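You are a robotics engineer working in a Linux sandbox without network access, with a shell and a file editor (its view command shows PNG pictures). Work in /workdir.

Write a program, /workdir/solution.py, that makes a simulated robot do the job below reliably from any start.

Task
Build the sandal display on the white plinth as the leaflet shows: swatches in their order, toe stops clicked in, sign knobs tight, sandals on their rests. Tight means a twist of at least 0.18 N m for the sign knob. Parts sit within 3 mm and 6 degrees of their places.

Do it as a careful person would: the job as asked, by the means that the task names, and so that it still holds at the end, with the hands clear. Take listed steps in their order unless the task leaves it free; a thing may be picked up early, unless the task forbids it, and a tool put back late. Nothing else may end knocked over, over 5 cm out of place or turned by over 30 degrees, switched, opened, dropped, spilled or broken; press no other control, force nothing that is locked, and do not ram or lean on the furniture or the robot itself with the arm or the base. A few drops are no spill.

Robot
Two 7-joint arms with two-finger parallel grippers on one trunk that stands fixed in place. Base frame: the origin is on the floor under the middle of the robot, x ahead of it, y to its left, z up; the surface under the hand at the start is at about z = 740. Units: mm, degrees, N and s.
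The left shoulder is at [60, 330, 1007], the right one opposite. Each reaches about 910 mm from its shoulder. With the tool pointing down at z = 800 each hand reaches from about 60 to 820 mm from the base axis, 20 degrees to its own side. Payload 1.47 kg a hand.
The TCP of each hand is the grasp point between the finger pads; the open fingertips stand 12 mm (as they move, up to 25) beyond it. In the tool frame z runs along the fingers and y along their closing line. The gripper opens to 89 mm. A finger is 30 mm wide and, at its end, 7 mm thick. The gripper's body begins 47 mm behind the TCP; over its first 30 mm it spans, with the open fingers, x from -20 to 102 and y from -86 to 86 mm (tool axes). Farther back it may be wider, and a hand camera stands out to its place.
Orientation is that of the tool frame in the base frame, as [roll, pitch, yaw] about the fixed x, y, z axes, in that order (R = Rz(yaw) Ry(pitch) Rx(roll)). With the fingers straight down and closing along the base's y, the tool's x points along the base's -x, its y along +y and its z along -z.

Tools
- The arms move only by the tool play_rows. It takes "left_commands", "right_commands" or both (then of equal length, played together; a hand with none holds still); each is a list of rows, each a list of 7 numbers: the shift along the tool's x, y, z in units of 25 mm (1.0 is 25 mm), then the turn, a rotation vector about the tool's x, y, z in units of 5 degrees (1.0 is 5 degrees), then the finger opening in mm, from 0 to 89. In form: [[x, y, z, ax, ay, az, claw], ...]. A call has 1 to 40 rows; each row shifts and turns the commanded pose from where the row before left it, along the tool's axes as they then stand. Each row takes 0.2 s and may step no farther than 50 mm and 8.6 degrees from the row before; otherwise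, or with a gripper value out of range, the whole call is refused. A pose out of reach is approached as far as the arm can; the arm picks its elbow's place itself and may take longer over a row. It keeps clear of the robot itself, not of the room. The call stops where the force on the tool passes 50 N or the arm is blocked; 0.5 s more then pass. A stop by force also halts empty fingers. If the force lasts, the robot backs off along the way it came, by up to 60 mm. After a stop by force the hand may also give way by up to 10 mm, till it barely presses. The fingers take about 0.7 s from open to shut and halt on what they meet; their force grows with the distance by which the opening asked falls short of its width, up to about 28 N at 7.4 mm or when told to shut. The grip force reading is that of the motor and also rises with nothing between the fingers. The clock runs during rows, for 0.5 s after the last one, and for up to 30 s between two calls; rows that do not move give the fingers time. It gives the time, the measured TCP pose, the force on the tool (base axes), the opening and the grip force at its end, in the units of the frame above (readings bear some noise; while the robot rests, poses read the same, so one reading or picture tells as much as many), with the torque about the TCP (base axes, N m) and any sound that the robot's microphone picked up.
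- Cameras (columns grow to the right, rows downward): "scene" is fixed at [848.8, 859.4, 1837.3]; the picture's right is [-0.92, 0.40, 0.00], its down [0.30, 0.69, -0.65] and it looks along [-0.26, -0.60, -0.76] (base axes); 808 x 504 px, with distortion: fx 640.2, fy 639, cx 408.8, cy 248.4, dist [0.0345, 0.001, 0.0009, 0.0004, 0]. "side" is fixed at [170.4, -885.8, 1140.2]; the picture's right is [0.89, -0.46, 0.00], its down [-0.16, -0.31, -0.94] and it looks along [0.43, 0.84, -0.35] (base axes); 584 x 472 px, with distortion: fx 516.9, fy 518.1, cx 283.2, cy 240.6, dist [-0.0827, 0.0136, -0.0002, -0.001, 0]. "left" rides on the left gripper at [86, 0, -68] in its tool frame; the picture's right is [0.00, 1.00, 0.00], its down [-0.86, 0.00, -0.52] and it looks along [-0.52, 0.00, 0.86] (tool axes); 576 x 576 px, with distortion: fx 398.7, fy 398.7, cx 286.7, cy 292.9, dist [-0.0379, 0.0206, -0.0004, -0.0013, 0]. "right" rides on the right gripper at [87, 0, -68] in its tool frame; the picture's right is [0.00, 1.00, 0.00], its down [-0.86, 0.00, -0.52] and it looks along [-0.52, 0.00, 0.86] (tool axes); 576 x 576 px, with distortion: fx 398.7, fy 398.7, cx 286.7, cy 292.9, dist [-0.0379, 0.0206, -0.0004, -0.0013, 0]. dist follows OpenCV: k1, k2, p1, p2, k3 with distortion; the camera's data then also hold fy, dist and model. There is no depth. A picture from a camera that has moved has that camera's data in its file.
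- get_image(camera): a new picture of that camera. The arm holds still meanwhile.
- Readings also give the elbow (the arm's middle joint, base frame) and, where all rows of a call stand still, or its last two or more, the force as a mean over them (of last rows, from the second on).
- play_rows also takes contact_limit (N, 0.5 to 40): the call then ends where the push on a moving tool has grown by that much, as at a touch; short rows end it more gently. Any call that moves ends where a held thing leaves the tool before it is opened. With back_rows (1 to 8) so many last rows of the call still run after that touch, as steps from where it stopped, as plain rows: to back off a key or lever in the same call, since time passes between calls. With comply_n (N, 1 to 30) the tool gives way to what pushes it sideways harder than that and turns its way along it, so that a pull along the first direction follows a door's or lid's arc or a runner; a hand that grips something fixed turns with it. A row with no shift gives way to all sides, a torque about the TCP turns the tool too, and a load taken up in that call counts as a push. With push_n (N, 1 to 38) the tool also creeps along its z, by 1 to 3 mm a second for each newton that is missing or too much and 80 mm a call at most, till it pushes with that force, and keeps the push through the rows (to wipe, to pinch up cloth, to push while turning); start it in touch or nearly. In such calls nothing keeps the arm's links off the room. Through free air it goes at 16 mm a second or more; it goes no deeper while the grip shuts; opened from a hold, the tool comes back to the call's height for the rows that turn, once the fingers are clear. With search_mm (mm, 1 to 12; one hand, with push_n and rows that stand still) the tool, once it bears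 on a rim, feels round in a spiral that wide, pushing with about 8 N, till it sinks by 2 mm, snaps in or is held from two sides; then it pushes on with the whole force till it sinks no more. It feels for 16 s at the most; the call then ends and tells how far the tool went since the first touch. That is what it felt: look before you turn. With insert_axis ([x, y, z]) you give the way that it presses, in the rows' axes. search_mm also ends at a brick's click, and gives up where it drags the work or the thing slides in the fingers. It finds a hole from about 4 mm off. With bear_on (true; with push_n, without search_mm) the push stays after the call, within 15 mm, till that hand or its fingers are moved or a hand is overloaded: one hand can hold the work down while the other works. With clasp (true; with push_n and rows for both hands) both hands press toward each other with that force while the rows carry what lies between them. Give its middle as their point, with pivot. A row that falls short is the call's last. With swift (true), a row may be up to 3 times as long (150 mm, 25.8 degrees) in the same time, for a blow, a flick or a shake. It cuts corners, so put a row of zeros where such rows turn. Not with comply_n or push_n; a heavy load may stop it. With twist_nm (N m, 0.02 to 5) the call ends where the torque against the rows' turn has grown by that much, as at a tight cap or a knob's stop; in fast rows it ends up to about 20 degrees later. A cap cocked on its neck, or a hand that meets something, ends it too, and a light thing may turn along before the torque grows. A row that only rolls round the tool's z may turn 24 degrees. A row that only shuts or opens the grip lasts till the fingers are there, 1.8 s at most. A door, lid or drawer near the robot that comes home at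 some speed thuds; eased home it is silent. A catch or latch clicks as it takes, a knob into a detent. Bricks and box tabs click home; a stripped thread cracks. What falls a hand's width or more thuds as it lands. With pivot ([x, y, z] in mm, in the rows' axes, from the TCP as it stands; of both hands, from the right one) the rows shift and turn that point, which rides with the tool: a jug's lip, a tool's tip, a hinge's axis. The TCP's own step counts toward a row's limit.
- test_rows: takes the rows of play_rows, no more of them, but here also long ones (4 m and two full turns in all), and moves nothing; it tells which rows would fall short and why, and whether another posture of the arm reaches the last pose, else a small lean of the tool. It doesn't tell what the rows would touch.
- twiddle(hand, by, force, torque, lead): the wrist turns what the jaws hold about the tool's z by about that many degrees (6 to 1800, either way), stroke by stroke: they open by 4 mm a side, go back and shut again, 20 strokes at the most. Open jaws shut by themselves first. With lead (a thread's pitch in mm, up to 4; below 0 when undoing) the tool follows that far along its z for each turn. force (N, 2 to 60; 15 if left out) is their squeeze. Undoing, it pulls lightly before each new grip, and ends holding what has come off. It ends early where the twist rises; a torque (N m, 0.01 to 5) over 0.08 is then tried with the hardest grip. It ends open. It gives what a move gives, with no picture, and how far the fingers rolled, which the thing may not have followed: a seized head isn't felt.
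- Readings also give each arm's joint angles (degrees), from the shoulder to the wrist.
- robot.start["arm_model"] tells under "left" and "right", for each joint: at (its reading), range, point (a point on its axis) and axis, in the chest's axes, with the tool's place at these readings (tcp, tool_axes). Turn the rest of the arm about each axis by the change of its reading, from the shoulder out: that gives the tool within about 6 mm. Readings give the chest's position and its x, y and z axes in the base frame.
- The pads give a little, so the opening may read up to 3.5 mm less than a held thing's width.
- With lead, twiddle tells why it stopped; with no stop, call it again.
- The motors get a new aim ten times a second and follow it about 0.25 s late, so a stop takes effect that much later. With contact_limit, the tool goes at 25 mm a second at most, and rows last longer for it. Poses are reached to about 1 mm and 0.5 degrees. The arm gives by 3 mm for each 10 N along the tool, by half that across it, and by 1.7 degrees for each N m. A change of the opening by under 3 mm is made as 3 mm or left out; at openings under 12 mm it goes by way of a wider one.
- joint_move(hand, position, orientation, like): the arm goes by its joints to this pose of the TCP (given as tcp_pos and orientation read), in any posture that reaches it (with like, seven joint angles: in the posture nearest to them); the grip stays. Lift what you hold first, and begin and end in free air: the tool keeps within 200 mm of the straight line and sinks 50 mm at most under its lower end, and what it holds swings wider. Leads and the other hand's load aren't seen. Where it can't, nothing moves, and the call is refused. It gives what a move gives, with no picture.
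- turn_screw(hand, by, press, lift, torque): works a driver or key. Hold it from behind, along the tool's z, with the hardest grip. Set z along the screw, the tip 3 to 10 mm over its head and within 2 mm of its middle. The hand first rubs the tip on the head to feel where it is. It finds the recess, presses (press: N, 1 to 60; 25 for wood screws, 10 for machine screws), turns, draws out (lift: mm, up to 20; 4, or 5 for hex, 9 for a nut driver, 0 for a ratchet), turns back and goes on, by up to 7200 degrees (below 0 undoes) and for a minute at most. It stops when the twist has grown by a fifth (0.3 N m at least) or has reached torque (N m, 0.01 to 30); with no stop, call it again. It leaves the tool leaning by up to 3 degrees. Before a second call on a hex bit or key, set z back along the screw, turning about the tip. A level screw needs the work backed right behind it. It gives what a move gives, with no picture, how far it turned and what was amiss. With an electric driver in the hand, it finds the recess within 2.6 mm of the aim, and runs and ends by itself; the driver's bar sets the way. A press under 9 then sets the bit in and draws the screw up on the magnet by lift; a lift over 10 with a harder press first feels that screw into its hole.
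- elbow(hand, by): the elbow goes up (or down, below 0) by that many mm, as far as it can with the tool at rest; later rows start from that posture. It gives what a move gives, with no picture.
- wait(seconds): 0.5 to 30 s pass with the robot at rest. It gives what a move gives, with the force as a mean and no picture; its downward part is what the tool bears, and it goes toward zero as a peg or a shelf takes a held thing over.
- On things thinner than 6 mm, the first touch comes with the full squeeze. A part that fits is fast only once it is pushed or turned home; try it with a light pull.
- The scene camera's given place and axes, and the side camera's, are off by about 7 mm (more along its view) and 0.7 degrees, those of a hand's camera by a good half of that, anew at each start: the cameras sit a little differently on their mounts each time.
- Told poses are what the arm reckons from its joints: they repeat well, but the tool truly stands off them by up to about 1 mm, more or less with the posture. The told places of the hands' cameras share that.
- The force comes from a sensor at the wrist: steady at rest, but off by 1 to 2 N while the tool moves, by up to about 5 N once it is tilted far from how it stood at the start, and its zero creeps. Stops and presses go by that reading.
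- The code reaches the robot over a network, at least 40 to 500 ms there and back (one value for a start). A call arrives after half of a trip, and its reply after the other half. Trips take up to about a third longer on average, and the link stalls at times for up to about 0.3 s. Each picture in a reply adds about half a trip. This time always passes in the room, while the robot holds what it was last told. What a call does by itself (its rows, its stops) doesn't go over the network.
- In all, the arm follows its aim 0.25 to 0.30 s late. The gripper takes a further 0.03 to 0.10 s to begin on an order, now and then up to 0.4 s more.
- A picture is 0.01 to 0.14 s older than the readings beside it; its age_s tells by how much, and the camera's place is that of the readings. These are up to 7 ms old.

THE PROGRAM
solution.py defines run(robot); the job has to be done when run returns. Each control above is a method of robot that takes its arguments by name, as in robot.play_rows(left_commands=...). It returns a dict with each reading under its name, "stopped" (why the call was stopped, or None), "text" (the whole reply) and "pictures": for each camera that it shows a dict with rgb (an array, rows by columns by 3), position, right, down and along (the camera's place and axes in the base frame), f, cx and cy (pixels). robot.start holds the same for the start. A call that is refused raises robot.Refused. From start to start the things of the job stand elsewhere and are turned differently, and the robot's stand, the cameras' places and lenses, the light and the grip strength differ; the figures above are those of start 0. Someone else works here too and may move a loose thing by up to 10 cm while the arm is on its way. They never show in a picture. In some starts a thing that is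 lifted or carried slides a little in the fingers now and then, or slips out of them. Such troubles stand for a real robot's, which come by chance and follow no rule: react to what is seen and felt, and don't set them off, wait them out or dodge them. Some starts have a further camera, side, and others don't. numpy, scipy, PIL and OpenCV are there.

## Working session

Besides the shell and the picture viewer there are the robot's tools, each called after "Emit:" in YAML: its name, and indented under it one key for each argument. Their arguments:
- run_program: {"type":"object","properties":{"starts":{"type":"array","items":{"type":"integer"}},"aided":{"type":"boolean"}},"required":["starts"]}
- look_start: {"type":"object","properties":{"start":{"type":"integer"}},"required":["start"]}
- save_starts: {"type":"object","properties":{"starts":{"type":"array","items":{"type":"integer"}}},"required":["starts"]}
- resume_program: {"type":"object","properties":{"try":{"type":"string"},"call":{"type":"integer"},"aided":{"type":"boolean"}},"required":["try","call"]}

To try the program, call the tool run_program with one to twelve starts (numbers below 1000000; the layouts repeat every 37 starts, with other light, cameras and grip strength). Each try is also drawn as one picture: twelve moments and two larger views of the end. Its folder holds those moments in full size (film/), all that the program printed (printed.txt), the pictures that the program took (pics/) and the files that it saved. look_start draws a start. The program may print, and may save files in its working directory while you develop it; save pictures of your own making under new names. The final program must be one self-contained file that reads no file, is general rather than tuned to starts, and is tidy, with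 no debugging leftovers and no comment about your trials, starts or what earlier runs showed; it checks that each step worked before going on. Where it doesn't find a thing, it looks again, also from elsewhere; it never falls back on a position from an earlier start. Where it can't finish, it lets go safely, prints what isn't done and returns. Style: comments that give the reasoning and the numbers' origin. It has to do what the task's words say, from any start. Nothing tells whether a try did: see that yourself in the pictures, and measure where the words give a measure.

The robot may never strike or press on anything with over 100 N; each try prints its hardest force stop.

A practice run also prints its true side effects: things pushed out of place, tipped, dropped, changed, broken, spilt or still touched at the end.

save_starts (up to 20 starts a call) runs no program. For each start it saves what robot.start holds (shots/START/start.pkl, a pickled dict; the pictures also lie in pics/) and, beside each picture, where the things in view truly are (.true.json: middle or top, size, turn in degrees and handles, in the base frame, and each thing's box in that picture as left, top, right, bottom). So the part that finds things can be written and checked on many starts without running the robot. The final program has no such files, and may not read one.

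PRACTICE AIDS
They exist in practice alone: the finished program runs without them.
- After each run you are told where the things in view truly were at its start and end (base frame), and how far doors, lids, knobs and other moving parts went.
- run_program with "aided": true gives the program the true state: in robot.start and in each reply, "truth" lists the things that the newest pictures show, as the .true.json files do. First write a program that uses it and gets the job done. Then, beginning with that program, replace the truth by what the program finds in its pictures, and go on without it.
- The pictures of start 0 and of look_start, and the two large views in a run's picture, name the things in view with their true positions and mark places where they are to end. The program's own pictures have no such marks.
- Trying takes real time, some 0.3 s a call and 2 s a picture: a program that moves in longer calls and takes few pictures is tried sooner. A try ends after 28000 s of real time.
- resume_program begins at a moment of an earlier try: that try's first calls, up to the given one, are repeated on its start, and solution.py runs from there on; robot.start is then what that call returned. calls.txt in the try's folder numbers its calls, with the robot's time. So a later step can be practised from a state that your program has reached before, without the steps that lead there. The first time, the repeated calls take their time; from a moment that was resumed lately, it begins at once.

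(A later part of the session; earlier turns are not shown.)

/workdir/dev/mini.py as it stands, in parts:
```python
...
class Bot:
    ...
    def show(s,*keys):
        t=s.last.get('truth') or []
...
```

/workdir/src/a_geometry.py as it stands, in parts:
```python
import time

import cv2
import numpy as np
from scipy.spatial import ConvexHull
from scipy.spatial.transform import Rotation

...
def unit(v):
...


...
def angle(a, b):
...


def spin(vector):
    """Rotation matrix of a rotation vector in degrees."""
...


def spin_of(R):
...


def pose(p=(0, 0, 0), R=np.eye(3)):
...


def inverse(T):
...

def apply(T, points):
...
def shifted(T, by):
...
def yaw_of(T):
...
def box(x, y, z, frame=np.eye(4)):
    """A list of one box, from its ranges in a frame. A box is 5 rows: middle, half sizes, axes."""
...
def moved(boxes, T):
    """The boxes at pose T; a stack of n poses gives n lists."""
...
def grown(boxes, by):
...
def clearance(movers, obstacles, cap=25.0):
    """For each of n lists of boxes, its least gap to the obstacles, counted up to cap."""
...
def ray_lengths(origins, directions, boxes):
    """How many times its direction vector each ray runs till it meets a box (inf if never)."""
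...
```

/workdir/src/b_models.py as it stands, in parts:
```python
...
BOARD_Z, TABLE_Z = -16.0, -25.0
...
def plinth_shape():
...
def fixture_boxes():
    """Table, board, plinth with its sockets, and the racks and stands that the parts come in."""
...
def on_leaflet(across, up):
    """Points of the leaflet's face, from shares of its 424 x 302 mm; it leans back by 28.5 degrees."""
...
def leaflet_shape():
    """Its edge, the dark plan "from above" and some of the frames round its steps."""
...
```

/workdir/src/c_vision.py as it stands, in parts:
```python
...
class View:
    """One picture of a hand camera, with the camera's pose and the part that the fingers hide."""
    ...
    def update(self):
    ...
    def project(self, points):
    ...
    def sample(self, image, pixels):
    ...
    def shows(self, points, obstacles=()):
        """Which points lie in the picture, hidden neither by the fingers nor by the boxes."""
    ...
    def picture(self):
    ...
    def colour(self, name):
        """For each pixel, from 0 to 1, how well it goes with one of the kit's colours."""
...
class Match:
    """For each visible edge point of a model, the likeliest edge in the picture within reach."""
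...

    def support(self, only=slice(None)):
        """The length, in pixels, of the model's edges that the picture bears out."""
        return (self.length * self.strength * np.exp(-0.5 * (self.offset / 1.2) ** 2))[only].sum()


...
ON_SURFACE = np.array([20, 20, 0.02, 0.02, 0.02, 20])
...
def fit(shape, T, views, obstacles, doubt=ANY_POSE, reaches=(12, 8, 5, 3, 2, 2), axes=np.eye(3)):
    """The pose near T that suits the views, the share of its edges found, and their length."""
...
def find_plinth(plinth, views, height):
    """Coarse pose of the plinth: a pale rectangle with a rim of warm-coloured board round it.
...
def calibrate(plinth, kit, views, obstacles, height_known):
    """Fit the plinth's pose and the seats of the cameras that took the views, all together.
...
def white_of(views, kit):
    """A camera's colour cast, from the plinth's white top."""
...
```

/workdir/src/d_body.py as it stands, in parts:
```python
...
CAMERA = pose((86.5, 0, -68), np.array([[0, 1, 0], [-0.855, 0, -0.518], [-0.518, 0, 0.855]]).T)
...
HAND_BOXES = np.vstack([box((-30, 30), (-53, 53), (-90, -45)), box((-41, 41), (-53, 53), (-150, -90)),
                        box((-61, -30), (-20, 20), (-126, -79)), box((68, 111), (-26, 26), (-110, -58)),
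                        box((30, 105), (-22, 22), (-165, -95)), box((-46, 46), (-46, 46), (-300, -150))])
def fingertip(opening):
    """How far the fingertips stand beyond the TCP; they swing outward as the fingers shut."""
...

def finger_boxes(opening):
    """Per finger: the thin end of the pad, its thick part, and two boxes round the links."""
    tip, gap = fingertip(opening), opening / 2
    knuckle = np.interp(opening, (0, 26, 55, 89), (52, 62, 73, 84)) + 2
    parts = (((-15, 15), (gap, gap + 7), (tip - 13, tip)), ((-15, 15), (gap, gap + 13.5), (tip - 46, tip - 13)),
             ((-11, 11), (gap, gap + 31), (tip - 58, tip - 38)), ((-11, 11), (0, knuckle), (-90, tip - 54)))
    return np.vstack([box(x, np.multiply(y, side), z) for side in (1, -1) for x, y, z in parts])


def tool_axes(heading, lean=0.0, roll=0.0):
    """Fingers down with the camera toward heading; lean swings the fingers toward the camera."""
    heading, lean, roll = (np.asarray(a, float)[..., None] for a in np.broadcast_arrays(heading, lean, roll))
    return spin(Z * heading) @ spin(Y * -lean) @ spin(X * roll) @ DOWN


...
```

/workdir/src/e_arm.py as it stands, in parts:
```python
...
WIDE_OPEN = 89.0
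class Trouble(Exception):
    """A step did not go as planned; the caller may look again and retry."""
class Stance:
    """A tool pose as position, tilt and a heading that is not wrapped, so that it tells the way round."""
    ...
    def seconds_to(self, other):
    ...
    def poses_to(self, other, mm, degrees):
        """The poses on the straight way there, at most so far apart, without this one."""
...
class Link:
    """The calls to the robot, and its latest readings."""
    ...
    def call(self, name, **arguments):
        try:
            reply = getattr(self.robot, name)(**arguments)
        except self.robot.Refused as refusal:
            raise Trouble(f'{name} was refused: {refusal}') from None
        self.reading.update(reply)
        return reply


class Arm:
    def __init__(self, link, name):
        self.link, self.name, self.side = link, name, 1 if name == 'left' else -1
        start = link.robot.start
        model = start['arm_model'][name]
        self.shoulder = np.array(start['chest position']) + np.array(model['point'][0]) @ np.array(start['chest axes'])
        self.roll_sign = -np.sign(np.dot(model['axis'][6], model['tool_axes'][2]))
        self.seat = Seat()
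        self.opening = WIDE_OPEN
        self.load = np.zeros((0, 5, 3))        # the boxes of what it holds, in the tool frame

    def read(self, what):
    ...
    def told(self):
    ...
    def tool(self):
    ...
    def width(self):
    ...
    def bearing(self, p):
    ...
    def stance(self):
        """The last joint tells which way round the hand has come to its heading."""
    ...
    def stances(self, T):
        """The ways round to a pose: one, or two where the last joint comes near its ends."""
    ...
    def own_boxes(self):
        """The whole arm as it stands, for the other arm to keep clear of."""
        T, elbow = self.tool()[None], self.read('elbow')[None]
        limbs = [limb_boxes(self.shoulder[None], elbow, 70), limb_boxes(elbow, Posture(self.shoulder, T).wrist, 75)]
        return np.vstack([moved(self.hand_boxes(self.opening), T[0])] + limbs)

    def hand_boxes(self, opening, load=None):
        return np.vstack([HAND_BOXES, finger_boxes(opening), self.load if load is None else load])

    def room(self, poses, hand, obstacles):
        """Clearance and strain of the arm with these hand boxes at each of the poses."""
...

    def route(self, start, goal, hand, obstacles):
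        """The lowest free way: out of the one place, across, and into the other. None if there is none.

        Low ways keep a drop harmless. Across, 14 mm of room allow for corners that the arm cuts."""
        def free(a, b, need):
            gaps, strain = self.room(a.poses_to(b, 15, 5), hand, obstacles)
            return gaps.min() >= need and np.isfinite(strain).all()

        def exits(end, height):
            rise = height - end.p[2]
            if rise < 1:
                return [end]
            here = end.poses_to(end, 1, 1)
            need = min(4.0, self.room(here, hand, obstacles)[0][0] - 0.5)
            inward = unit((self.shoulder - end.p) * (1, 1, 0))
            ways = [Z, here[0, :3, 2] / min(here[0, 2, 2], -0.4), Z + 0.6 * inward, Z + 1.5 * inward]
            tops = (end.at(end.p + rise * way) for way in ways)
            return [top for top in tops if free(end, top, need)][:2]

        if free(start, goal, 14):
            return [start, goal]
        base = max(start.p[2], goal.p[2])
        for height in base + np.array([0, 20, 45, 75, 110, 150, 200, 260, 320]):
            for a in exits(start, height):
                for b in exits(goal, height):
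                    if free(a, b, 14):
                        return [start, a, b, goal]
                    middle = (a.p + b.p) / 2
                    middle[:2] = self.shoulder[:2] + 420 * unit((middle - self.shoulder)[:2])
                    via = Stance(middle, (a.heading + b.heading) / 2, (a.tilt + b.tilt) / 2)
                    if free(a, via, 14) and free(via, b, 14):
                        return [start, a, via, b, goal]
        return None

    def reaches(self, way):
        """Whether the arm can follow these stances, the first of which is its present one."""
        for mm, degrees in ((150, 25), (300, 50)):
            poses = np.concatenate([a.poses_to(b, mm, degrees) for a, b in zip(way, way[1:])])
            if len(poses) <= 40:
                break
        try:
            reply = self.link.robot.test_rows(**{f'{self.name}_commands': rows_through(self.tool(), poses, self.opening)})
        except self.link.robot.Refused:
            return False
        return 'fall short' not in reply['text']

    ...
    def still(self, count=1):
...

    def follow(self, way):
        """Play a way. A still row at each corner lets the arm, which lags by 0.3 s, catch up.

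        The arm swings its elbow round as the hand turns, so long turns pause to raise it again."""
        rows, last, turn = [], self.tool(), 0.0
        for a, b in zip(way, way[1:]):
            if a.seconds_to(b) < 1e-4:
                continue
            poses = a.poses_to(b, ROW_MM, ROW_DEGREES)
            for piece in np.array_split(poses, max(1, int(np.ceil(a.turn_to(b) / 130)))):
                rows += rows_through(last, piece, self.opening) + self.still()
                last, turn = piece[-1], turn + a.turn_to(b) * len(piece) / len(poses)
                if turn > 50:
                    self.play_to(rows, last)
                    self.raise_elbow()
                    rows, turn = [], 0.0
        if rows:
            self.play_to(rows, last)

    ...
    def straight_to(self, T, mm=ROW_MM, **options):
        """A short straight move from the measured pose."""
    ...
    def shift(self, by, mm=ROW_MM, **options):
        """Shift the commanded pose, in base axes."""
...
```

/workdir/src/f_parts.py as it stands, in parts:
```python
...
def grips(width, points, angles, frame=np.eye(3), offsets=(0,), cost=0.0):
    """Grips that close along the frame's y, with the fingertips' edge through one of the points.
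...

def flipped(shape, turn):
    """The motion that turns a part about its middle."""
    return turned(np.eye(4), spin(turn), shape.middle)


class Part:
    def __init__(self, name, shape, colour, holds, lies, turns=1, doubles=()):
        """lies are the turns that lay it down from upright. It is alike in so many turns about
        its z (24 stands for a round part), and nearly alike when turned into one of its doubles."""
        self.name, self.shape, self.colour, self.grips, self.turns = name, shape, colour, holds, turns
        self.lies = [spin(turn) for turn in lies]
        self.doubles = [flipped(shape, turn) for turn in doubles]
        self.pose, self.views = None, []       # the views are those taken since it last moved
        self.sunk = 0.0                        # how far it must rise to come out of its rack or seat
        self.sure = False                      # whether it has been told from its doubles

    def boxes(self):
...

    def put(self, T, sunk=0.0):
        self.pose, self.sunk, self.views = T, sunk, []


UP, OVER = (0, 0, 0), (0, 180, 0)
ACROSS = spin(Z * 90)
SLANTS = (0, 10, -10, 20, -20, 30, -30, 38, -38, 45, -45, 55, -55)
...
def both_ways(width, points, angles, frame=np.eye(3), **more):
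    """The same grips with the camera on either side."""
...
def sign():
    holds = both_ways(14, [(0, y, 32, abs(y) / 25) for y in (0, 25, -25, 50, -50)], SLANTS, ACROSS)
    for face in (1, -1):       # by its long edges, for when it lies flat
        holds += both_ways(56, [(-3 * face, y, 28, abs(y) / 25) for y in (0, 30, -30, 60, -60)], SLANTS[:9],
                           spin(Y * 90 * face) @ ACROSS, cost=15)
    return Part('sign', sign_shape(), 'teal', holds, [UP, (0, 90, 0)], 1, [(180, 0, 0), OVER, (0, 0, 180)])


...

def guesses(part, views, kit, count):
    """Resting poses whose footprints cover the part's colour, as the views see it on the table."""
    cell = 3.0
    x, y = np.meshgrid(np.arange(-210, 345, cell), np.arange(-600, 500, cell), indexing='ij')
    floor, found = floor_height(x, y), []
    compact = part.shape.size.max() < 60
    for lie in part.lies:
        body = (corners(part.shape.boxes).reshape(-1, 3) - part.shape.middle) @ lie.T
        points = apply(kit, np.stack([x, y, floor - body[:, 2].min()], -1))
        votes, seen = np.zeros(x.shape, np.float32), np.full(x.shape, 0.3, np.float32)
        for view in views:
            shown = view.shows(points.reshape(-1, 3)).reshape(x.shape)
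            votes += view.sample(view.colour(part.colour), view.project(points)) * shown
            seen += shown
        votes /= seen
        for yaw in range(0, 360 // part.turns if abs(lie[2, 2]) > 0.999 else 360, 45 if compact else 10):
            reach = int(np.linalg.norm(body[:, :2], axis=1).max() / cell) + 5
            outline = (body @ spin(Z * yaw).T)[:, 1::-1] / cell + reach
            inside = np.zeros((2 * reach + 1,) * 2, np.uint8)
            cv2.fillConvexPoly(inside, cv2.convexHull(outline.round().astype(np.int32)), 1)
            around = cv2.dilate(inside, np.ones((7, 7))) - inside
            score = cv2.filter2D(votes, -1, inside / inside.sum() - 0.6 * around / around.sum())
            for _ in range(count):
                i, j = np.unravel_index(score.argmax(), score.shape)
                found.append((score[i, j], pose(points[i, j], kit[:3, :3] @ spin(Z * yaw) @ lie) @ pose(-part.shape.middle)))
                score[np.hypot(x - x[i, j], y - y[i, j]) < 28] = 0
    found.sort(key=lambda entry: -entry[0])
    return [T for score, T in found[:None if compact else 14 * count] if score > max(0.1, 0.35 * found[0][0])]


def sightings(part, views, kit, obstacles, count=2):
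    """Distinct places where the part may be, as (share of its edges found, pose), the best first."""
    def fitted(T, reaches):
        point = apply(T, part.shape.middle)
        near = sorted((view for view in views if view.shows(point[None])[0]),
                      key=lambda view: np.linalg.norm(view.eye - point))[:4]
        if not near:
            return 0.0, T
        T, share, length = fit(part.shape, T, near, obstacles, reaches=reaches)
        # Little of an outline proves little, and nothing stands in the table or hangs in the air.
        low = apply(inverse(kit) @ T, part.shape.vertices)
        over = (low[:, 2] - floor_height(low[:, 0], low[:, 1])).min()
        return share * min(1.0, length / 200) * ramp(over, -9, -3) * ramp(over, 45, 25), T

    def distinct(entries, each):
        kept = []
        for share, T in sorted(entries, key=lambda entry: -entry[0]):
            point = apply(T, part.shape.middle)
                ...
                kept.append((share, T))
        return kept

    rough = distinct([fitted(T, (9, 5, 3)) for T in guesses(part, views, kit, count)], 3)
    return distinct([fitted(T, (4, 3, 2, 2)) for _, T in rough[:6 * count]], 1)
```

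View /workdir/v/a.png

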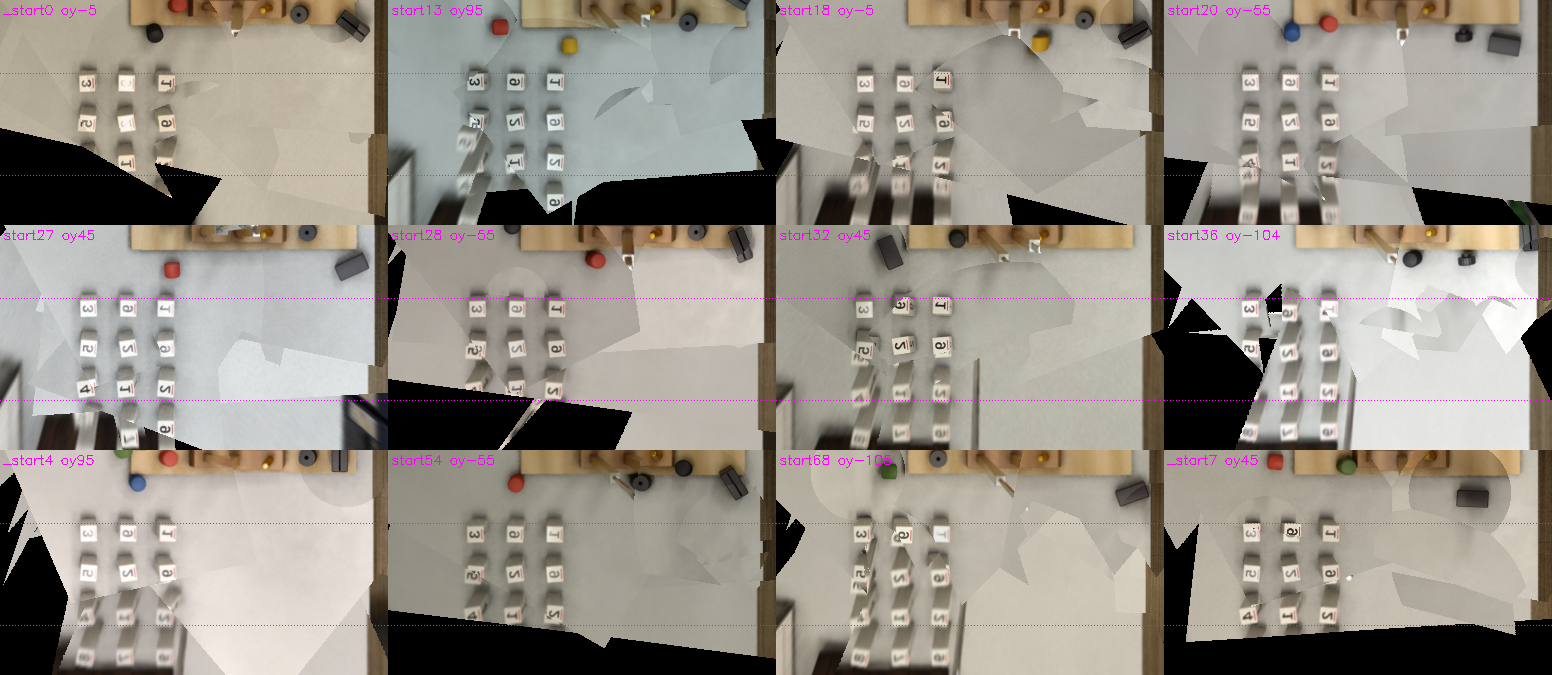

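```bash
cd /workdir; python - <<'E'
def sub(f,a,b,n=1):
    s=open(f).read(); assert a in s,(f,a); open(f,'w').write(s.replace(a,b) if n==0 else s.replace(a,b,n))
# --- body: swept fingers
sub('src/d_body.py','''def finger_boxes(opening):
    """Per finger: the thin end of the pad, its thick part, and two boxes round the links."""
    tip, gap = fingertip(opening), opening / 2
    knuckle = np.interp(opening, (0, 26, 55, 89), (52, 62, 73, 84)) + 2
    parts = (((-15, 15), (gap, gap + 7), (tip - 13, tip)), ((-15, 15), (gap, gap + 13.5), (tip - 46, tip - 13)),
             ((-11, 11), (gap, gap + 31), (tip - 58, tip - 38)), ((-11, 11), (0, knuckle), (-90, tip - 54)))
''','''def finger_boxes(opening, other=None):
    """Per finger: the thin end of the pad, its thick part, and two boxes round the links.

    With another opening, the boxes cover the fingers' whole way between the two."""
    narrow, wide = sorted((opening, opening if other is None else other))
    tip, inner, gap = max(fingertip(narrow), fingertip(wide)), narrow / 2, wide / 2
    knuckle = np.interp(wide, (0, 26, 55, 89), (52, 62, 73, 84)) + 2
    parts = (((-15, 15), (inner, gap + 7), (tip - 13, tip)), ((-15, 15), (inner, gap + 13.5), (tip - 46, tip - 13)),
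             ((-11, 11), (inner, gap + 31), (tip - 58, tip - 38)), ((-11, 11), (0, knuckle), (-90, tip - 54)))
''')
sub('src/d_body.py','''def tool_axes(''','''def hand_boxes(opening, other=None):
    return np.vstack([HAND_BOXES, finger_boxes(opening, other)])


def backed(tool, mm):
    """The tool drawn back along its fingers."""
    return shifted(tool, -mm * tool[..., :3, 2])


def tool_axes(''')
# --- arm
sub('src/e_arm.py','''        self.load = np.zeros((0, 5, 3))        # the boxes of what it holds, in the tool frame
''','''        self.part, self.held = None, None      # what it holds, and that part's pose in the tool frame
''')
sub('src/e_arm.py','''        return np.vstack([moved(self.hand_boxes(self.opening), T[0])] + limbs)

    def hand_boxes(self, opening, load=None):
        return np.vstack([HAND_BOXES, finger_boxes(opening), self.load if load is None else load])
''','''        return np.vstack([moved(self.hand(), T[0])] + limbs)

    def hand(self):
        """The boxes of the hand as it is, with what it holds."""
        load = [moved(self.part.shape.boxes, self.held)] if self.part else []
        return np.vstack([hand_boxes(self.width())] + load)
''')
sub('src/e_arm.py','''    def route(self, start, goal, hand, obstacles):
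        """The lowest free way: out of the one place, across, and into the other. None if there is none.

        Low ways keep a drop harmless. Across, 14 mm of room allow for corners that the arm cuts."""
        def free(a, b, need):
            gaps, strain = self.room(a.poses_to(b, 15, 5), hand, obstacles)
            return gaps.min() >= need and np.isfinite(strain).all()

        def exits(end, height):
''','''    def route(self, start, goal, leaving, arriving, obstacles):
        """The lowest free way: out of the one place, across, and into the other. None if there is none.

        leaving and arriving are the hand's boxes; the fingers may move after the way's first leg.
        Low ways keep a drop harmless. Across, 12 mm of room allow for corners that the arm cuts."""
        def free(a, b, need=12.0, hand=arriving):
            gaps, strain = self.room(a.poses_to(b, 15, 5), hand, obstacles)
            return gaps.min() >= need and np.isfinite(strain).all()

        def exits(end, height, hand):
''')
sub('src/e_arm.py','''            return [top for top in tops if free(end, top, need)][:2]

        if free(start, goal, 14):
            return [start, goal]
        base = max(start.p[2], goal.p[2])
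        for height in base + np.array([0, 20, 45, 75, 110, 150, 200, 260, 320]):
            for a in exits(start, height):
                for b in exits(goal, height):
                    if free(a, b, 14):
''','''            return [top for top in tops if free(end, top, need, hand)][:2]

        if self.room(start.poses_to(start, 1, 1), arriving, obstacles)[0][0] > 4 and free(start, goal):
            return [start, start, goal]
        base = max(start.p[2], goal.p[2])
        for height in base + np.array([0, 20, 45, 75, 110, 150, 200, 260, 320]):
            entries = exits(goal, height, arriving)
            for a in exits(start, height, leaving) if entries else ():
                if self.room(a.poses_to(a, 1, 1), arriving, obstacles)[0][0] < 4:
                    continue
                for b in entries:
                    if free(a, b):
''')
sub('src/e_arm.py',"if free(a, via, 14) and free(via, b, 14):","if free(a, via) and free(via, b):")
sub('src/e_arm.py',"np.concatenate([a.poses_to(b, mm, degrees) for a, b in zip(way, way[1:])])","np.concatenate([a.poses_to(b, mm, degrees) for a, b in zip(way, way[1:]) if a is not b])")
sub('src/e_arm.py','''    def follow(self, way):''','''    def follow(self, way, opening=None):''')
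sub('src/e_arm.py','''        for a, b in zip(way, way[1:]):
            if a.seconds_to(b) < 1e-4:
''','''        for leg, (a, b) in enumerate(zip(way, way[1:])):
            if leg == 1 and opening not in (None, self.opening):
                self.opening = opening
                rows += self.still()
            if a.seconds_to(b) < 1e-4:
''')
sub('src/e_arm.py','''        self.reading.update(reply)
''','''        self.reading.update(reply)
        trace(name, arguments, reply)  #DEV
''')
# --- parts: local search, reachable grips, doubles
sub('src/f_parts.py','''        self.name, self.shape, self.colour, self.grips, self.turns = name, shape, colour, holds, turns
''','''        self.name, self.shape, self.colour, self.turns = name, shape, colour, turns
        self.grips = [grip for width in {grip.width for grip in holds}
                      for grip in clear_grips([grip for grip in holds if grip.width == width], shape)]
''')
sub('src/f_parts.py','''def flipped(''','''def clear_grips(holds, shape):
    """Those of some equally wide grips in which the hand does not run into the part itself."""
    hands = moved(hand_boxes(holds[0].width + 5), np.array([grip.tool for grip in holds]))
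    return [grip for grip, gap in zip(holds, clearance(hands, shape.boxes)) if gap > 0.5]


def flipped(''')
sub('src/f_parts.py','''        self.pose, self.views = None, []       # the views are those taken since it last moved
        self.sunk = 0.0                        # how far it must rise to come out of its rack or seat
        self.sure = False                      # whether it has been told from its doubles
''','''        self.pose = None
        self.sure = False                      # whether it has been seen there from close by
        self.lost_at = None                    # where to begin a search
''')
sub('src/f_parts.py','''    def put(self, T, sunk=0.0):
        self.pose, self.sunk, self.views = T, sunk, []
''','''    def tilt(self):
        return angle(self.pose[:3, 2], Z)

    def lose(self, at):
        self.pose, self.sure, self.lost_at = None, False, at

    def evidence(self, T, views, obstacles):
        """Pixels of edge that speak for a pose, less those that are missing.

        Each view is fitted by itself, so that the cameras' own small errors do not count."""
        total = 0.0
        for view in views:
            own = fit(self.shape, T, [view], obstacles, (2, 2, 2, 4, 4, 4), (4, 3, 2, 2))[0]
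            match = Match(self.shape, own, view, grown(obstacles, -0.8), 2)
            total += match.support(width=0.7) - 0.35 * match.length.sum()
            if self.name == 'sign':
                total += 500 * lettering(own, view, obstacles)
        return total


def lettering(T, view, obstacles):
    """Correlation of the sign's face with the ink of its words, which both faces bear alike."""
    ink = np.array(list('16545627844326645652002863237524736857620155563773353666459636664694496443795862'), float)
    face = np.sign(apply(inverse(T), view.eye)[0])
    y, z = np.meshgrid(np.linspace(-98.75, 98.75, len(ink)) * face, np.arange(20, 37, 2))
    points = apply(T, np.stack([np.full(y.shape, 7 * face), y, z], -1))
    shown = view.shows(points[4], obstacles)
    if shown.sum() < 40 or abs(unit(view.eye - points[4, 40]) @ T[:3, 0]) < 0.3:
        return 0.0
    return np.corrcoef(view.sample(view.picture(), view.project(points))[..., 0].mean(0)[shown], ink[shown])[0, 1]
''')
sub('src/f_parts.py',"holds, [UP, (0, 90, 0)], 1, [(180, 0, 0), OVER, (0, 0, 180)])","holds, [UP, (0, 90, 0)], 2, [OVER])")
sub('src/f_parts.py','''    holds = both_ways(14, [(0, y, 32, abs(y) / 25) for y in (0, 25, -25, 50, -50)], SLANTS, ACROSS)
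    for face in (1, -1):       # by its long edges, for when it lies flat
        holds += both_ways(56, [(-3 * face, y, 28, abs(y) / 25) for y in (0, 30, -30, 60, -60)], SLANTS[:9],
                           spin(Y * 90 * face) @ ACROSS, cost=15)
''','''    """It is taken by its faces, or by its long edges where it lies flat."""
    holds = grips(14, [(0, y, 32, abs(y) / 25) for y in (0, 25, -25, 50, -50)], SLANTS, ACROSS)
    holds += both_ways(56, [(-4, y, 28, abs(y) / 25) for y in (0, 30, -30, 60, -60)], SLANTS[:9],
                       spin(Y * 90) @ ACROSS, cost=15)
''')
sub('src/f_parts.py','''def guesses(part, views, kit, count):
    """Resting poses whose footprints cover the part's colour, as the views see it on the table."""
    cell = 3.0
    x, y = np.meshgrid(np.arange(-210, 345, cell), np.arange(-600, 500, cell), indexing='ij')
''','''def guesses(part, views, kit, area, count):
    """Resting poses whose footprints cover the part's colour, as the views see it on the table."""
    cell = 3.0
    x, y = np.meshgrid(np.arange(*area[0], cell), np.arange(*area[1], cell), indexing='ij')
''')
sub('src/f_parts.py',"score = cv2.filter2D(votes, -1, inside / inside.sum() - 0.6 * around / around.sum())","""kernel = inside / inside.sum() - 0.6 * around / around.sum()
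            score = cv2.filter2D(votes, -1, kernel, borderType=cv2.BORDER_CONSTANT)""")
sub('src/f_parts.py','''def sightings(part, views, kit, obstacles, count=2):''','''def sightings(part, views, kit, obstacles, area, count):''')
sub('src/f_parts.py',"guesses(part, views, kit, count)], 3)","guesses(part, views, kit, area, count)], 4)")
sub('src/f_parts.py','''        T, share, length = fit(part.shape, T, near, obstacles, reaches=reaches)
''','''        scale = max(1.0, 350 / np.linalg.norm(near[0].eye - point))
        T, share, length = fit(part.shape, T, near, obstacles, (20, 20, 3, 12, 12, 20), (scale * reaches[0],) + reaches)
''')
sub('src/f_parts.py',"fitted(T, (9, 5, 3))","fitted(T, (7, 3))")
sub('src/f_parts.py',"fitted(T, (4, 3, 2, 2))","fitted(T, (3, 2, 2))")
sub('src/c_vision.py','''    def support(self, only=slice(None)):''','''    def support(self, only=slice(None), width=1.2):''')
sub('src/c_vision.py',"(self.offset / 1.2) ** 2))[only]","(self.offset / width) ** 2))[only]")
sub('src/c_vision.py',"from scipy.spatial import","from scipy.spatial import") if 0 else None
sub('src/a_geometry.py',"import time\n\nimport cv2\nimport numpy as np\n","import cv2\nimport numpy as np\nfrom scipy.optimize import linear_sum_assignment\n")
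E
cat > src/h_bench.py <<'E'

# ----------------------------------------------------------------------------------------------
# The bench: what is known to stand where, and how to look at it.
# ----------------------------------------------------------------------------------------------

TABLE_HEIGHT = 740.0                   # as the task states it
WHOLE_TABLE = ((-210, 345), (-600, 500))
SEEN = 0.38                            # share of its edges by which a part counts as seen


class Bench:
    def __init__(self, robot):
        self.link = Link(robot)
        self.arms = self.left, self.right = Arm(self.link, 'left'), Arm(self.link, 'right')
        self.plinth, self.fixtures = plinth_shape(), fixture_boxes()
        self.kit = None
        self.parts = []
        # Till they are seen, the leaflet may be anywhere behind the board, and the parts anywhere on it.
        self.leaflet = box((0, 250), (-280, 390), (-20, 330), pose((220, 0, -20), spin(Y * 30)))
        self.unseen = np.vstack([box((-220, 300), (-500, 500), (-40, 50)),
                                 box((-60, 100), (380, 440), (0, 195)), box((-60, 100), (-440, -380), (0, 195))])

    def other(self, arm):
        return self.right if arm is self.left else self.left

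    def nearer(self, point):
        """The arm for a place; the one that is already at work keeps it if the place is near the middle."""
        return min(self.arms, key=lambda arm: np.linalg.norm(point - arm.shoulder) + 60 * self.parked(arm))

    def things(self, without=()):
        """Boxes of all that stands on the table."""
        boxes = [moved(self.fixtures, self.kit)]
        boxes += [part.boxes() for part in self.parts if part.pose is not None and part not in without]
        return np.vstack(boxes)

    def surroundings(self, without=()):
        if self.kit is None:
            return box((200, 1500), (-1500, 1500), (0, TABLE_HEIGHT + 215))
        # Other people's things begin 80 mm beyond the board's right edge: small cubes, then taller ones.
        zones = np.vstack([self.leaflet, self.unseen, box((105, 290), (-700, -517), (-40, 3)),
                           box((-300, 600), (-1200, -700), (-40, 200))])
        return np.vstack([self.things(without), moved(zones, self.kit)])

    def obstacles(self, arm, without=()):
        return np.vstack([self.surroundings(without), grown(self.other(arm).own_boxes(), 10)])

    def way_to(self, arm, T, opening=None):
        start, obstacles, hand = arm.stance(), self.obstacles(arm), arm.hand()
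        for goal in arm.stances(T):
            way = arm.route(start, goal, hand, hand if opening is None else hand_boxes(opening), obstacles)
            if way and arm.reaches(way):
                return way
        return None

    def go(self, arm, T, opening=None):
        way = self.way_to(arm, T, opening)
        if not way:
            self.unwind(arm)
            way = self.way_to(arm, T, opening)
        if not way:
            raise Trouble(f'the {arm.name} arm finds no free way')
        arm.follow(way, opening)

    def unwind(self, arm):
        """To an easy posture, high over the arm's own side, from which most ways are open."""
        here = arm.stance()
        for out, up in ((430, 60), (380, 130), (480, 0)):
            place = arm.shoulder + out * unit((here.p - arm.shoulder) * (1, 1, 0)) + Z * up
            heading = arm.bearing(place) + np.clip(here.heading - arm.bearing(here.p), -90, 90)
            way = self.way_to(arm, pose(place, tool_axes(heading)))
            if way:
                return arm.follow(way)
        log('no unwind')  #DEV

    def berth_of(self, arm):
        """Out to its own side and high up, where the other arm has the whole plinth."""
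        return arm.shoulder + (250, arm.side * 260, 90)

    def parked(self, arm):
        return np.linalg.norm(arm.tool()[:3, 3] - self.berth_of(arm)) < 30

    def park(self, arm):
        place = self.berth_of(arm)
        for attempt in range(2):
            if self.parked(arm):
                return
            here = arm.stance()
            roll = np.clip(here.heading - arm.bearing(here.p), -120, 120)
            for turn in (roll, 0, -roll):
                way = self.way_to(arm, pose(place, tool_axes(arm.bearing(place) + turn)))
                if way:
                    return arm.follow(way)
            self.unwind(arm)
        raise Trouble(f'the {arm.name} arm finds no way aside')

    def use(self, arm):
        self.park(self.other(arm))
        return arm

    def snap(self, arm):
        view = arm.view()
        view.others = self.other(arm).own_boxes()
        keep(view, arm, self)  #DEV
        return view

    def look(self, arm, points, distance, prefer=None, without=(), leans=(-20, 0, 20, 40)):
        """A picture of some points from about that distance.

        prefer(sight, tools) gives further costs, in seconds, for the lines of sight on offer."""
        points = np.atleast_2d(points)
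        middle = (points.min(0) + points.max(0)) / 2
        rolls, leans, scales = np.reshape(np.meshgrid(np.arange(-165, 166, 22), leans, (1, 1.25, 1.6, 2)), (3, -1))
        axes = tool_axes(arm.bearing(middle) + rolls, leans)
        sight = axes @ CAMERA[:3, 2]
        tools = pose(middle - sight * (distance * scales)[:, None] - axes @ CAMERA[:3, 3], axes)
        gaps, strain = arm.room(tools, hand_boxes(WIDE_OPEN), self.obstacles(arm))
        cost = 4 * strain + 12 * (scales - 1) + np.where(gaps < 13, np.inf, 0)
        cost += prefer(sight, tools) if prefer else 0
        here, things = arm.stance(), grown(self.things(without), -1) if self.kit is not None else ()
        for k in np.nonzero(np.isfinite(cost))[0]:
            eye = apply(tools[k], CAMERA[:3, 3])
            cost[k] += 25 * np.mean(ray_lengths(eye, points - eye, things) < 1)
            cost[k] += 0.6 * here.seconds_to(Stance.near(tools[k], arm.bearing(middle) + rolls[k]))
        for attempt in range(16):
            k = cost.argmin()
            way = np.isfinite(cost[k]) and self.way_to(arm, tools[k], WIDE_OPEN)
            if way:
                arm.follow(way, WIDE_OPEN)
                return self.snap(arm)
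            cost += 6 * (np.linalg.norm(spin_of(axes[k].T @ axes), axis=1) < 30)
            cost[k] = np.inf
            if attempt == 7:
                self.unwind(arm)
        raise Trouble(f'the {arm.name} arm finds no place to look from')

    def find_kit(self):
        """Find the plinth, learn from it how the hands' cameras truly sit, and survey the board."""
        height = TABLE_HEIGHT - TABLE_Z
        first = [View(self.link.robot.start['pictures'][arm.name], arm.told(), arm.width(), arm.seat)
                 for arm in self.arms]
        kit = find_plinth(self.plinth, first, height)
        for arm, x in ((self.left, 500), (self.right, 500), (self.left, 650), (self.right, 400)):
            if kit is None:
                first.append(self.look(self.use(arm), (x, 60 * arm.side, height), 480, leans=(10, 25, 40)))
                kit = find_plinth(self.plinth, first[::-1], height)
        if kit is None:
            raise Trouble('the plinth was not found')
        self.kit, views, touches, survey = kit, [], [], []
        for arm in self.arms:
            self.use(arm)
            rolls = np.array([-140, -70, 0, 70, 140])
            if arm.stance().heading > arm.bearing(kit[:3, 3]):
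                rolls = rolls[::-1]
            own = []
            for roll, lean in zip(rolls, (10, 45, -5, 40, 15)):
                wanted = tool_axes(arm.bearing(kit[:3, 3]) + roll, lean)
                own.append(self.look(arm, kit[:3, 3], 330, leans=(-5, 10, 25, 45), prefer=lambda sight, tools: (
                    np.linalg.norm(spin_of(wanted.T @ tools[:, :3, :3]), axis=1))))
            arm.seat.white = white_of(own, self.kit)
            self.kit, found = calibrate(self.plinth, self.kit, own, self.fixtures, False)
            if np.median(found) < 0.4:
                raise Trouble(f'the {arm.name} camera does not show the plinth well enough')
            views += own
            touches.append(self.touch_plinth(arm))
            survey += self.survey(arm)
        self.kit[2, 3] = np.mean(touches)
        for arm, touch in zip(self.arms, touches):
            arm.seat.offset[2] = self.kit[2, 3] - touch
        for view in views:
            view.update()
        self.kit = calibrate(self.plinth, self.kit, views, self.fixtures, True)[0]
        for view in survey:
            view.update()
        log('kit', self.kit[:3, 3], spin_of(self.kit[:3, :3]), touches, [arm.seat.offset for arm in self.arms])  #DEV
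        return survey + views

    def touch_plinth(self, arm):
        """The height of the plinth's top as this arm reckons it, by a light touch of the fingertips."""
        spot, opening = apply(self.kit, (-70, 0, 0)), 40.0
        here = arm.stance()
        heading = arm.bearing(spot) + np.clip(here.heading - arm.bearing(here.p), -120, 120)
        self.go(arm, pose(spot + Z * 110, tool_axes(heading)), opening)
        arm.straight_to(pose(spot + Z * (fingertip(opening) + 10), tool_axes(heading)))
        if not arm.shift(Z * -22, mm=1.5, contact_limit=3)['stopped']:
            raise Trouble('the plinth is not where it was seen')
        height = arm.told()[2, 3] - fingertip(arm.width())
        arm.shift(Z * 100)
        return height

    def survey(self, arm):
        """Four pictures of the arm's half of the board, each slanted another way."""
        views = []
        for x, y, slant in ((-130, 370, (0.15, -0.1)), (-40, 330, (-0.3, 0.35)), (70, 340, (0.35, 0.3)), (170, 330, (0, -0.1))):
            wanted = unit((slant[0], slant[1] * arm.side, -1))
            views.append(self.look(arm, apply(self.kit, (x, y * arm.side, BOARD_Z)), 400, leans=(0, 15, 30, 45),
                                   prefer=lambda sight, tools: 0.4 * angle(sight, wanted)))
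        return views

    def read_leaflet(self, colours):
        """Find where the leaflet stands, and read the swatches' order, far to near, from its plan."""
        shape, views = leaflet_shape(), []
        starts = [self.kit @ pose((x, y, TABLE_Z), spin(Z * yaw))
                  for x in (235, 260, 285) for y in range(-60, 181, 20) for yaw in (-7, 0, 7)]
        for arm, y in ((self.right, 30), (self.right, -40), (self.left, 80)):
            views.append(self.look(self.use(arm), apply(self.kit, (300, y, 70)), 400, leans=(-40, -25, -10),
                                   prefer=lambda sight, tools: 0.5 * angle(sight, (0.8, 0, -0.6))))
            rough = sorted((fit(shape, T, views, (), ON_SURFACE, (12, 7, 3)) for T in starts), key=lambda r: -r[1])
            T, share, _ = max((fit(shape, T, views, (), (9, 9, 2, 1, 2, 5), (6, 4, 3, 2, 2)) for T, _, _ in rough[:6]),
                              key=lambda r: r[1])
            dots = apply(T, on_leaflet(0.7245, np.linspace(0.202, 0.067, 5)))
            view = views[-1]
            match = np.array([view.sample(view.colour(name), view.project(dots)[None])[0] for name in colours]).T
            rows, order = linear_sum_assignment(-match)
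            log('leaflet', (inverse(self.kit) @ T)[:3, 3], yaw_of(T), share, match[rows, order], order)  #DEV
            if share > 0.3 and view.shows(dots).all() and np.sum(match[rows, order] > 0.3) >= 4:
                self.leaflet = grown(moved(shape.boxes, inverse(self.kit) @ T), 5)
                return [colours[k] for k in order]
        raise Trouble('the leaflet could not be read')

    def spot(self, parts, views, area=WHOLE_TABLE):
        """Give those of the parts a pose that the views show at a place not taken by another."""
        offers, things = [], self.things()
        for shape in {part.shape for part in parts}:
            alike = [part for part in parts if part.shape is shape]
            count = 8 if alike[0].colour == 'black' else 2 + len(alike)
            offers += [(share, T, shape) for share, T in sightings(alike[0], views, self.kit, things, area, count)]
        for share, T, shape in sorted(offers, key=lambda offer: -offer[0]):
            waiting = [part for part in parts if part.shape is shape and part.pose is None]
            others = [part.boxes() for part in self.parts if part.pose is not None]
            core = grown(moved(shape.boxes, T), -5)[None]
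            if waiting and share > 0.3 and (not others or clearance(core, np.vstack(others))[0] > 0):
                waiting[0].pose, waiting[0].sure = T, False
                log('spot', waiting[0].name, share, self.where(waiting[0]))  #DEV

    def where(self, part):  #DEV
        return apply(inverse(self.kit), part.middle()).round(1), round(part.tilt(), 1), round(yaw_of(part.pose), 1), truth_error(part)  #DEV

    def search(self, part, thorough):
        """Look round the place where a part was lost, or else over the whole table."""
        if not thorough and part.lost_at is not None:
            x, y, _ = apply(inverse(self.kit), part.lost_at)
            point, arm, views = apply(self.kit, (x, y, BOARD_Z)), self.use(self.nearer(part.lost_at)), []
            for _ in range(3):
                views.append(self.look(arm, point, 380, prefer=from_new_side(views, 40), leans=(0, 15, 30, 45)))
            return self.spot([part], views, ((x - 240, x + 240), (y - 240, y + 240)))
        for arm in sorted(self.arms, key=self.parked):
            views = self.survey(self.use(arm))
            for x in (-150, 0, 180):
                views.append(self.look(arm, apply(self.kit, (x, 80 * arm.side, 0)), 380, prefer=from_new_side(views[4:], 40)))
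            self.spot([part], views)
            if part.pose is not None:
                return

    def confirm(self, part, view, doubt=(5, 5, 0.4, 1, 1, 5)):
        """Whether a picture shows the part about where it is thought to be; if so, refine its pose."""
        T, share, length = fit(part.shape, part.pose, [view], self.things([part]), doubt, (12, 8, 5, 3, 2, 2))
        log('confirm', part.name, share, length, (T - part.pose)[:3, 3], spin_of(T[:3, :3] @ part.pose[:3, :3].T))  #DEV
        show(part, T, view, self, 'confirm %.2f' % share)  #DEV
        if share < SEEN or length < 60:
            return False
        part.pose = T
        return True

    def close_look(self, part, views):
        points = apply(part.pose, part.shape.middle + np.vstack([np.eye(3), -np.eye(3)]) * part.shape.size * 0.3)
        distance = 150 + 0.65 * part.shape.size.max()
        views.append(self.look(self.use(self.nearer(part.middle())), points, distance, from_new_side(views, 45), [part]))

    def examine(self, part):
        """Close pictures from several sides tell the part's pose, and that it is this part.

        The dark parts are told apart here: a place that shows another one is handed over to it."""
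        views, x, y = [], *apply(inverse(self.kit), part.middle())[:2]
        reach = 45 + part.shape.size.max() / 2
        area = ((x - reach, x + reach), (y - reach, y + reach))
        rivals = {other.shape: other for other in self.parts if other.colour == part.colour == 'black'}
        self.close_look(part, views)
        for _ in range(4):
            self.close_look(part, views)
            near = [other for other in self.parts if other.pose is not None and other.colour == part.colour
                    and np.linalg.norm(other.middle() - part.middle()) < 20]
            things = self.things(near)
            T, share, length = fit(part.shape, part.pose, views, things, (8, 8, 3, 6, 6, 8))
            offers = [(share * min(1.0, length / 200) + 0.02, T, part)]
            if part.colour and (share < 0.5 or not part.sure):
                for kind in {**rivals, part.shape: part}.values():
                    offers += [(share, T, kind) for share, T in sightings(kind, views, self.kit, things, area, 2)
                               if np.linalg.norm(apply(T, kind.shape.middle) - part.middle()) < 30]
            share, T, kind = max(offers, key=lambda offer: offer[0])
            log('examine', part.name, [(k.name, round(s, 2), round(angle(P[:3, 2], Z))) for s, P, k in offers])  #DEV
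            for view in views[-2:]: show(kind, T, view, self, 'examine %.2f' % share)  #DEV
            if share < SEEN:
                if len(views) < 3:
                    continue
                return False
            if kind is not part:
                self.hand_over(kind.shape, T)
                return False
            if part.sure or not part.doubles:
                break
            poses = [T] + [T @ double for double in part.doubles]
            # Parts come upright unless they have toppled, so that pose needs less proof.
            scores = [part.evidence(P, views, things) + 25 * (P[2, 2] > 0.8) for P in poses]
            part.pose = T = fit(part.shape, poses[np.argmax(scores)], views, things, reaches=(4, 3, 2, 2))[0]
            log('doubles', np.round(scores))  #DEV
            if np.diff(np.sort(scores))[-1] > 22:
                break
        part.pose, part.sure = levelled(T, part), True
        log('located', part.name, self.where(part))  #DEV
        return True

    def hand_over(self, shape, T):
        """One of the parts of this shape that has not been seen from close by is at T."""
        unsure = [part for part in self.parts if part.shape is shape and not part.sure]
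        if unsure:
            part = min(unsure, key=lambda p: 0 if p.pose is None else np.linalg.norm((p.pose - T)[:3, 3]))
            part.pose = T

    def locate(self, part):
        for attempt in range(5):
            if part.pose is None:
                self.search(part, thorough=attempt > 2)
            if part.pose is not None:
                if self.examine(part):
                    return
                part.lose(part.middle())
        raise Trouble(f'the {part.name} was not found')


def from_new_side(views, degrees):
    """A preference for lines of sight that are steep, yet that far from all earlier ones."""
    def prefer(sight, tools):
        short = sum(np.maximum(degrees - angle(sight, view.camera[:3, 2]), 0) for view in views)
        return 0.4 * short + 0.08 * np.maximum(angle(sight, -Z) - (35 if views else 0), 0)
    return prefer


def levelled(T, part):
    """A round part that lies or leans, turned about its own axis so that its y is level."""
    if part.turns < 24 or angle(T[:3, 2], Z) < 4:
        return T
    return T @ pose(R=spin(Z * np.degrees(np.arctan2(T[2, 1], T[2, 0]))))
E
```

```text
(no output)
```

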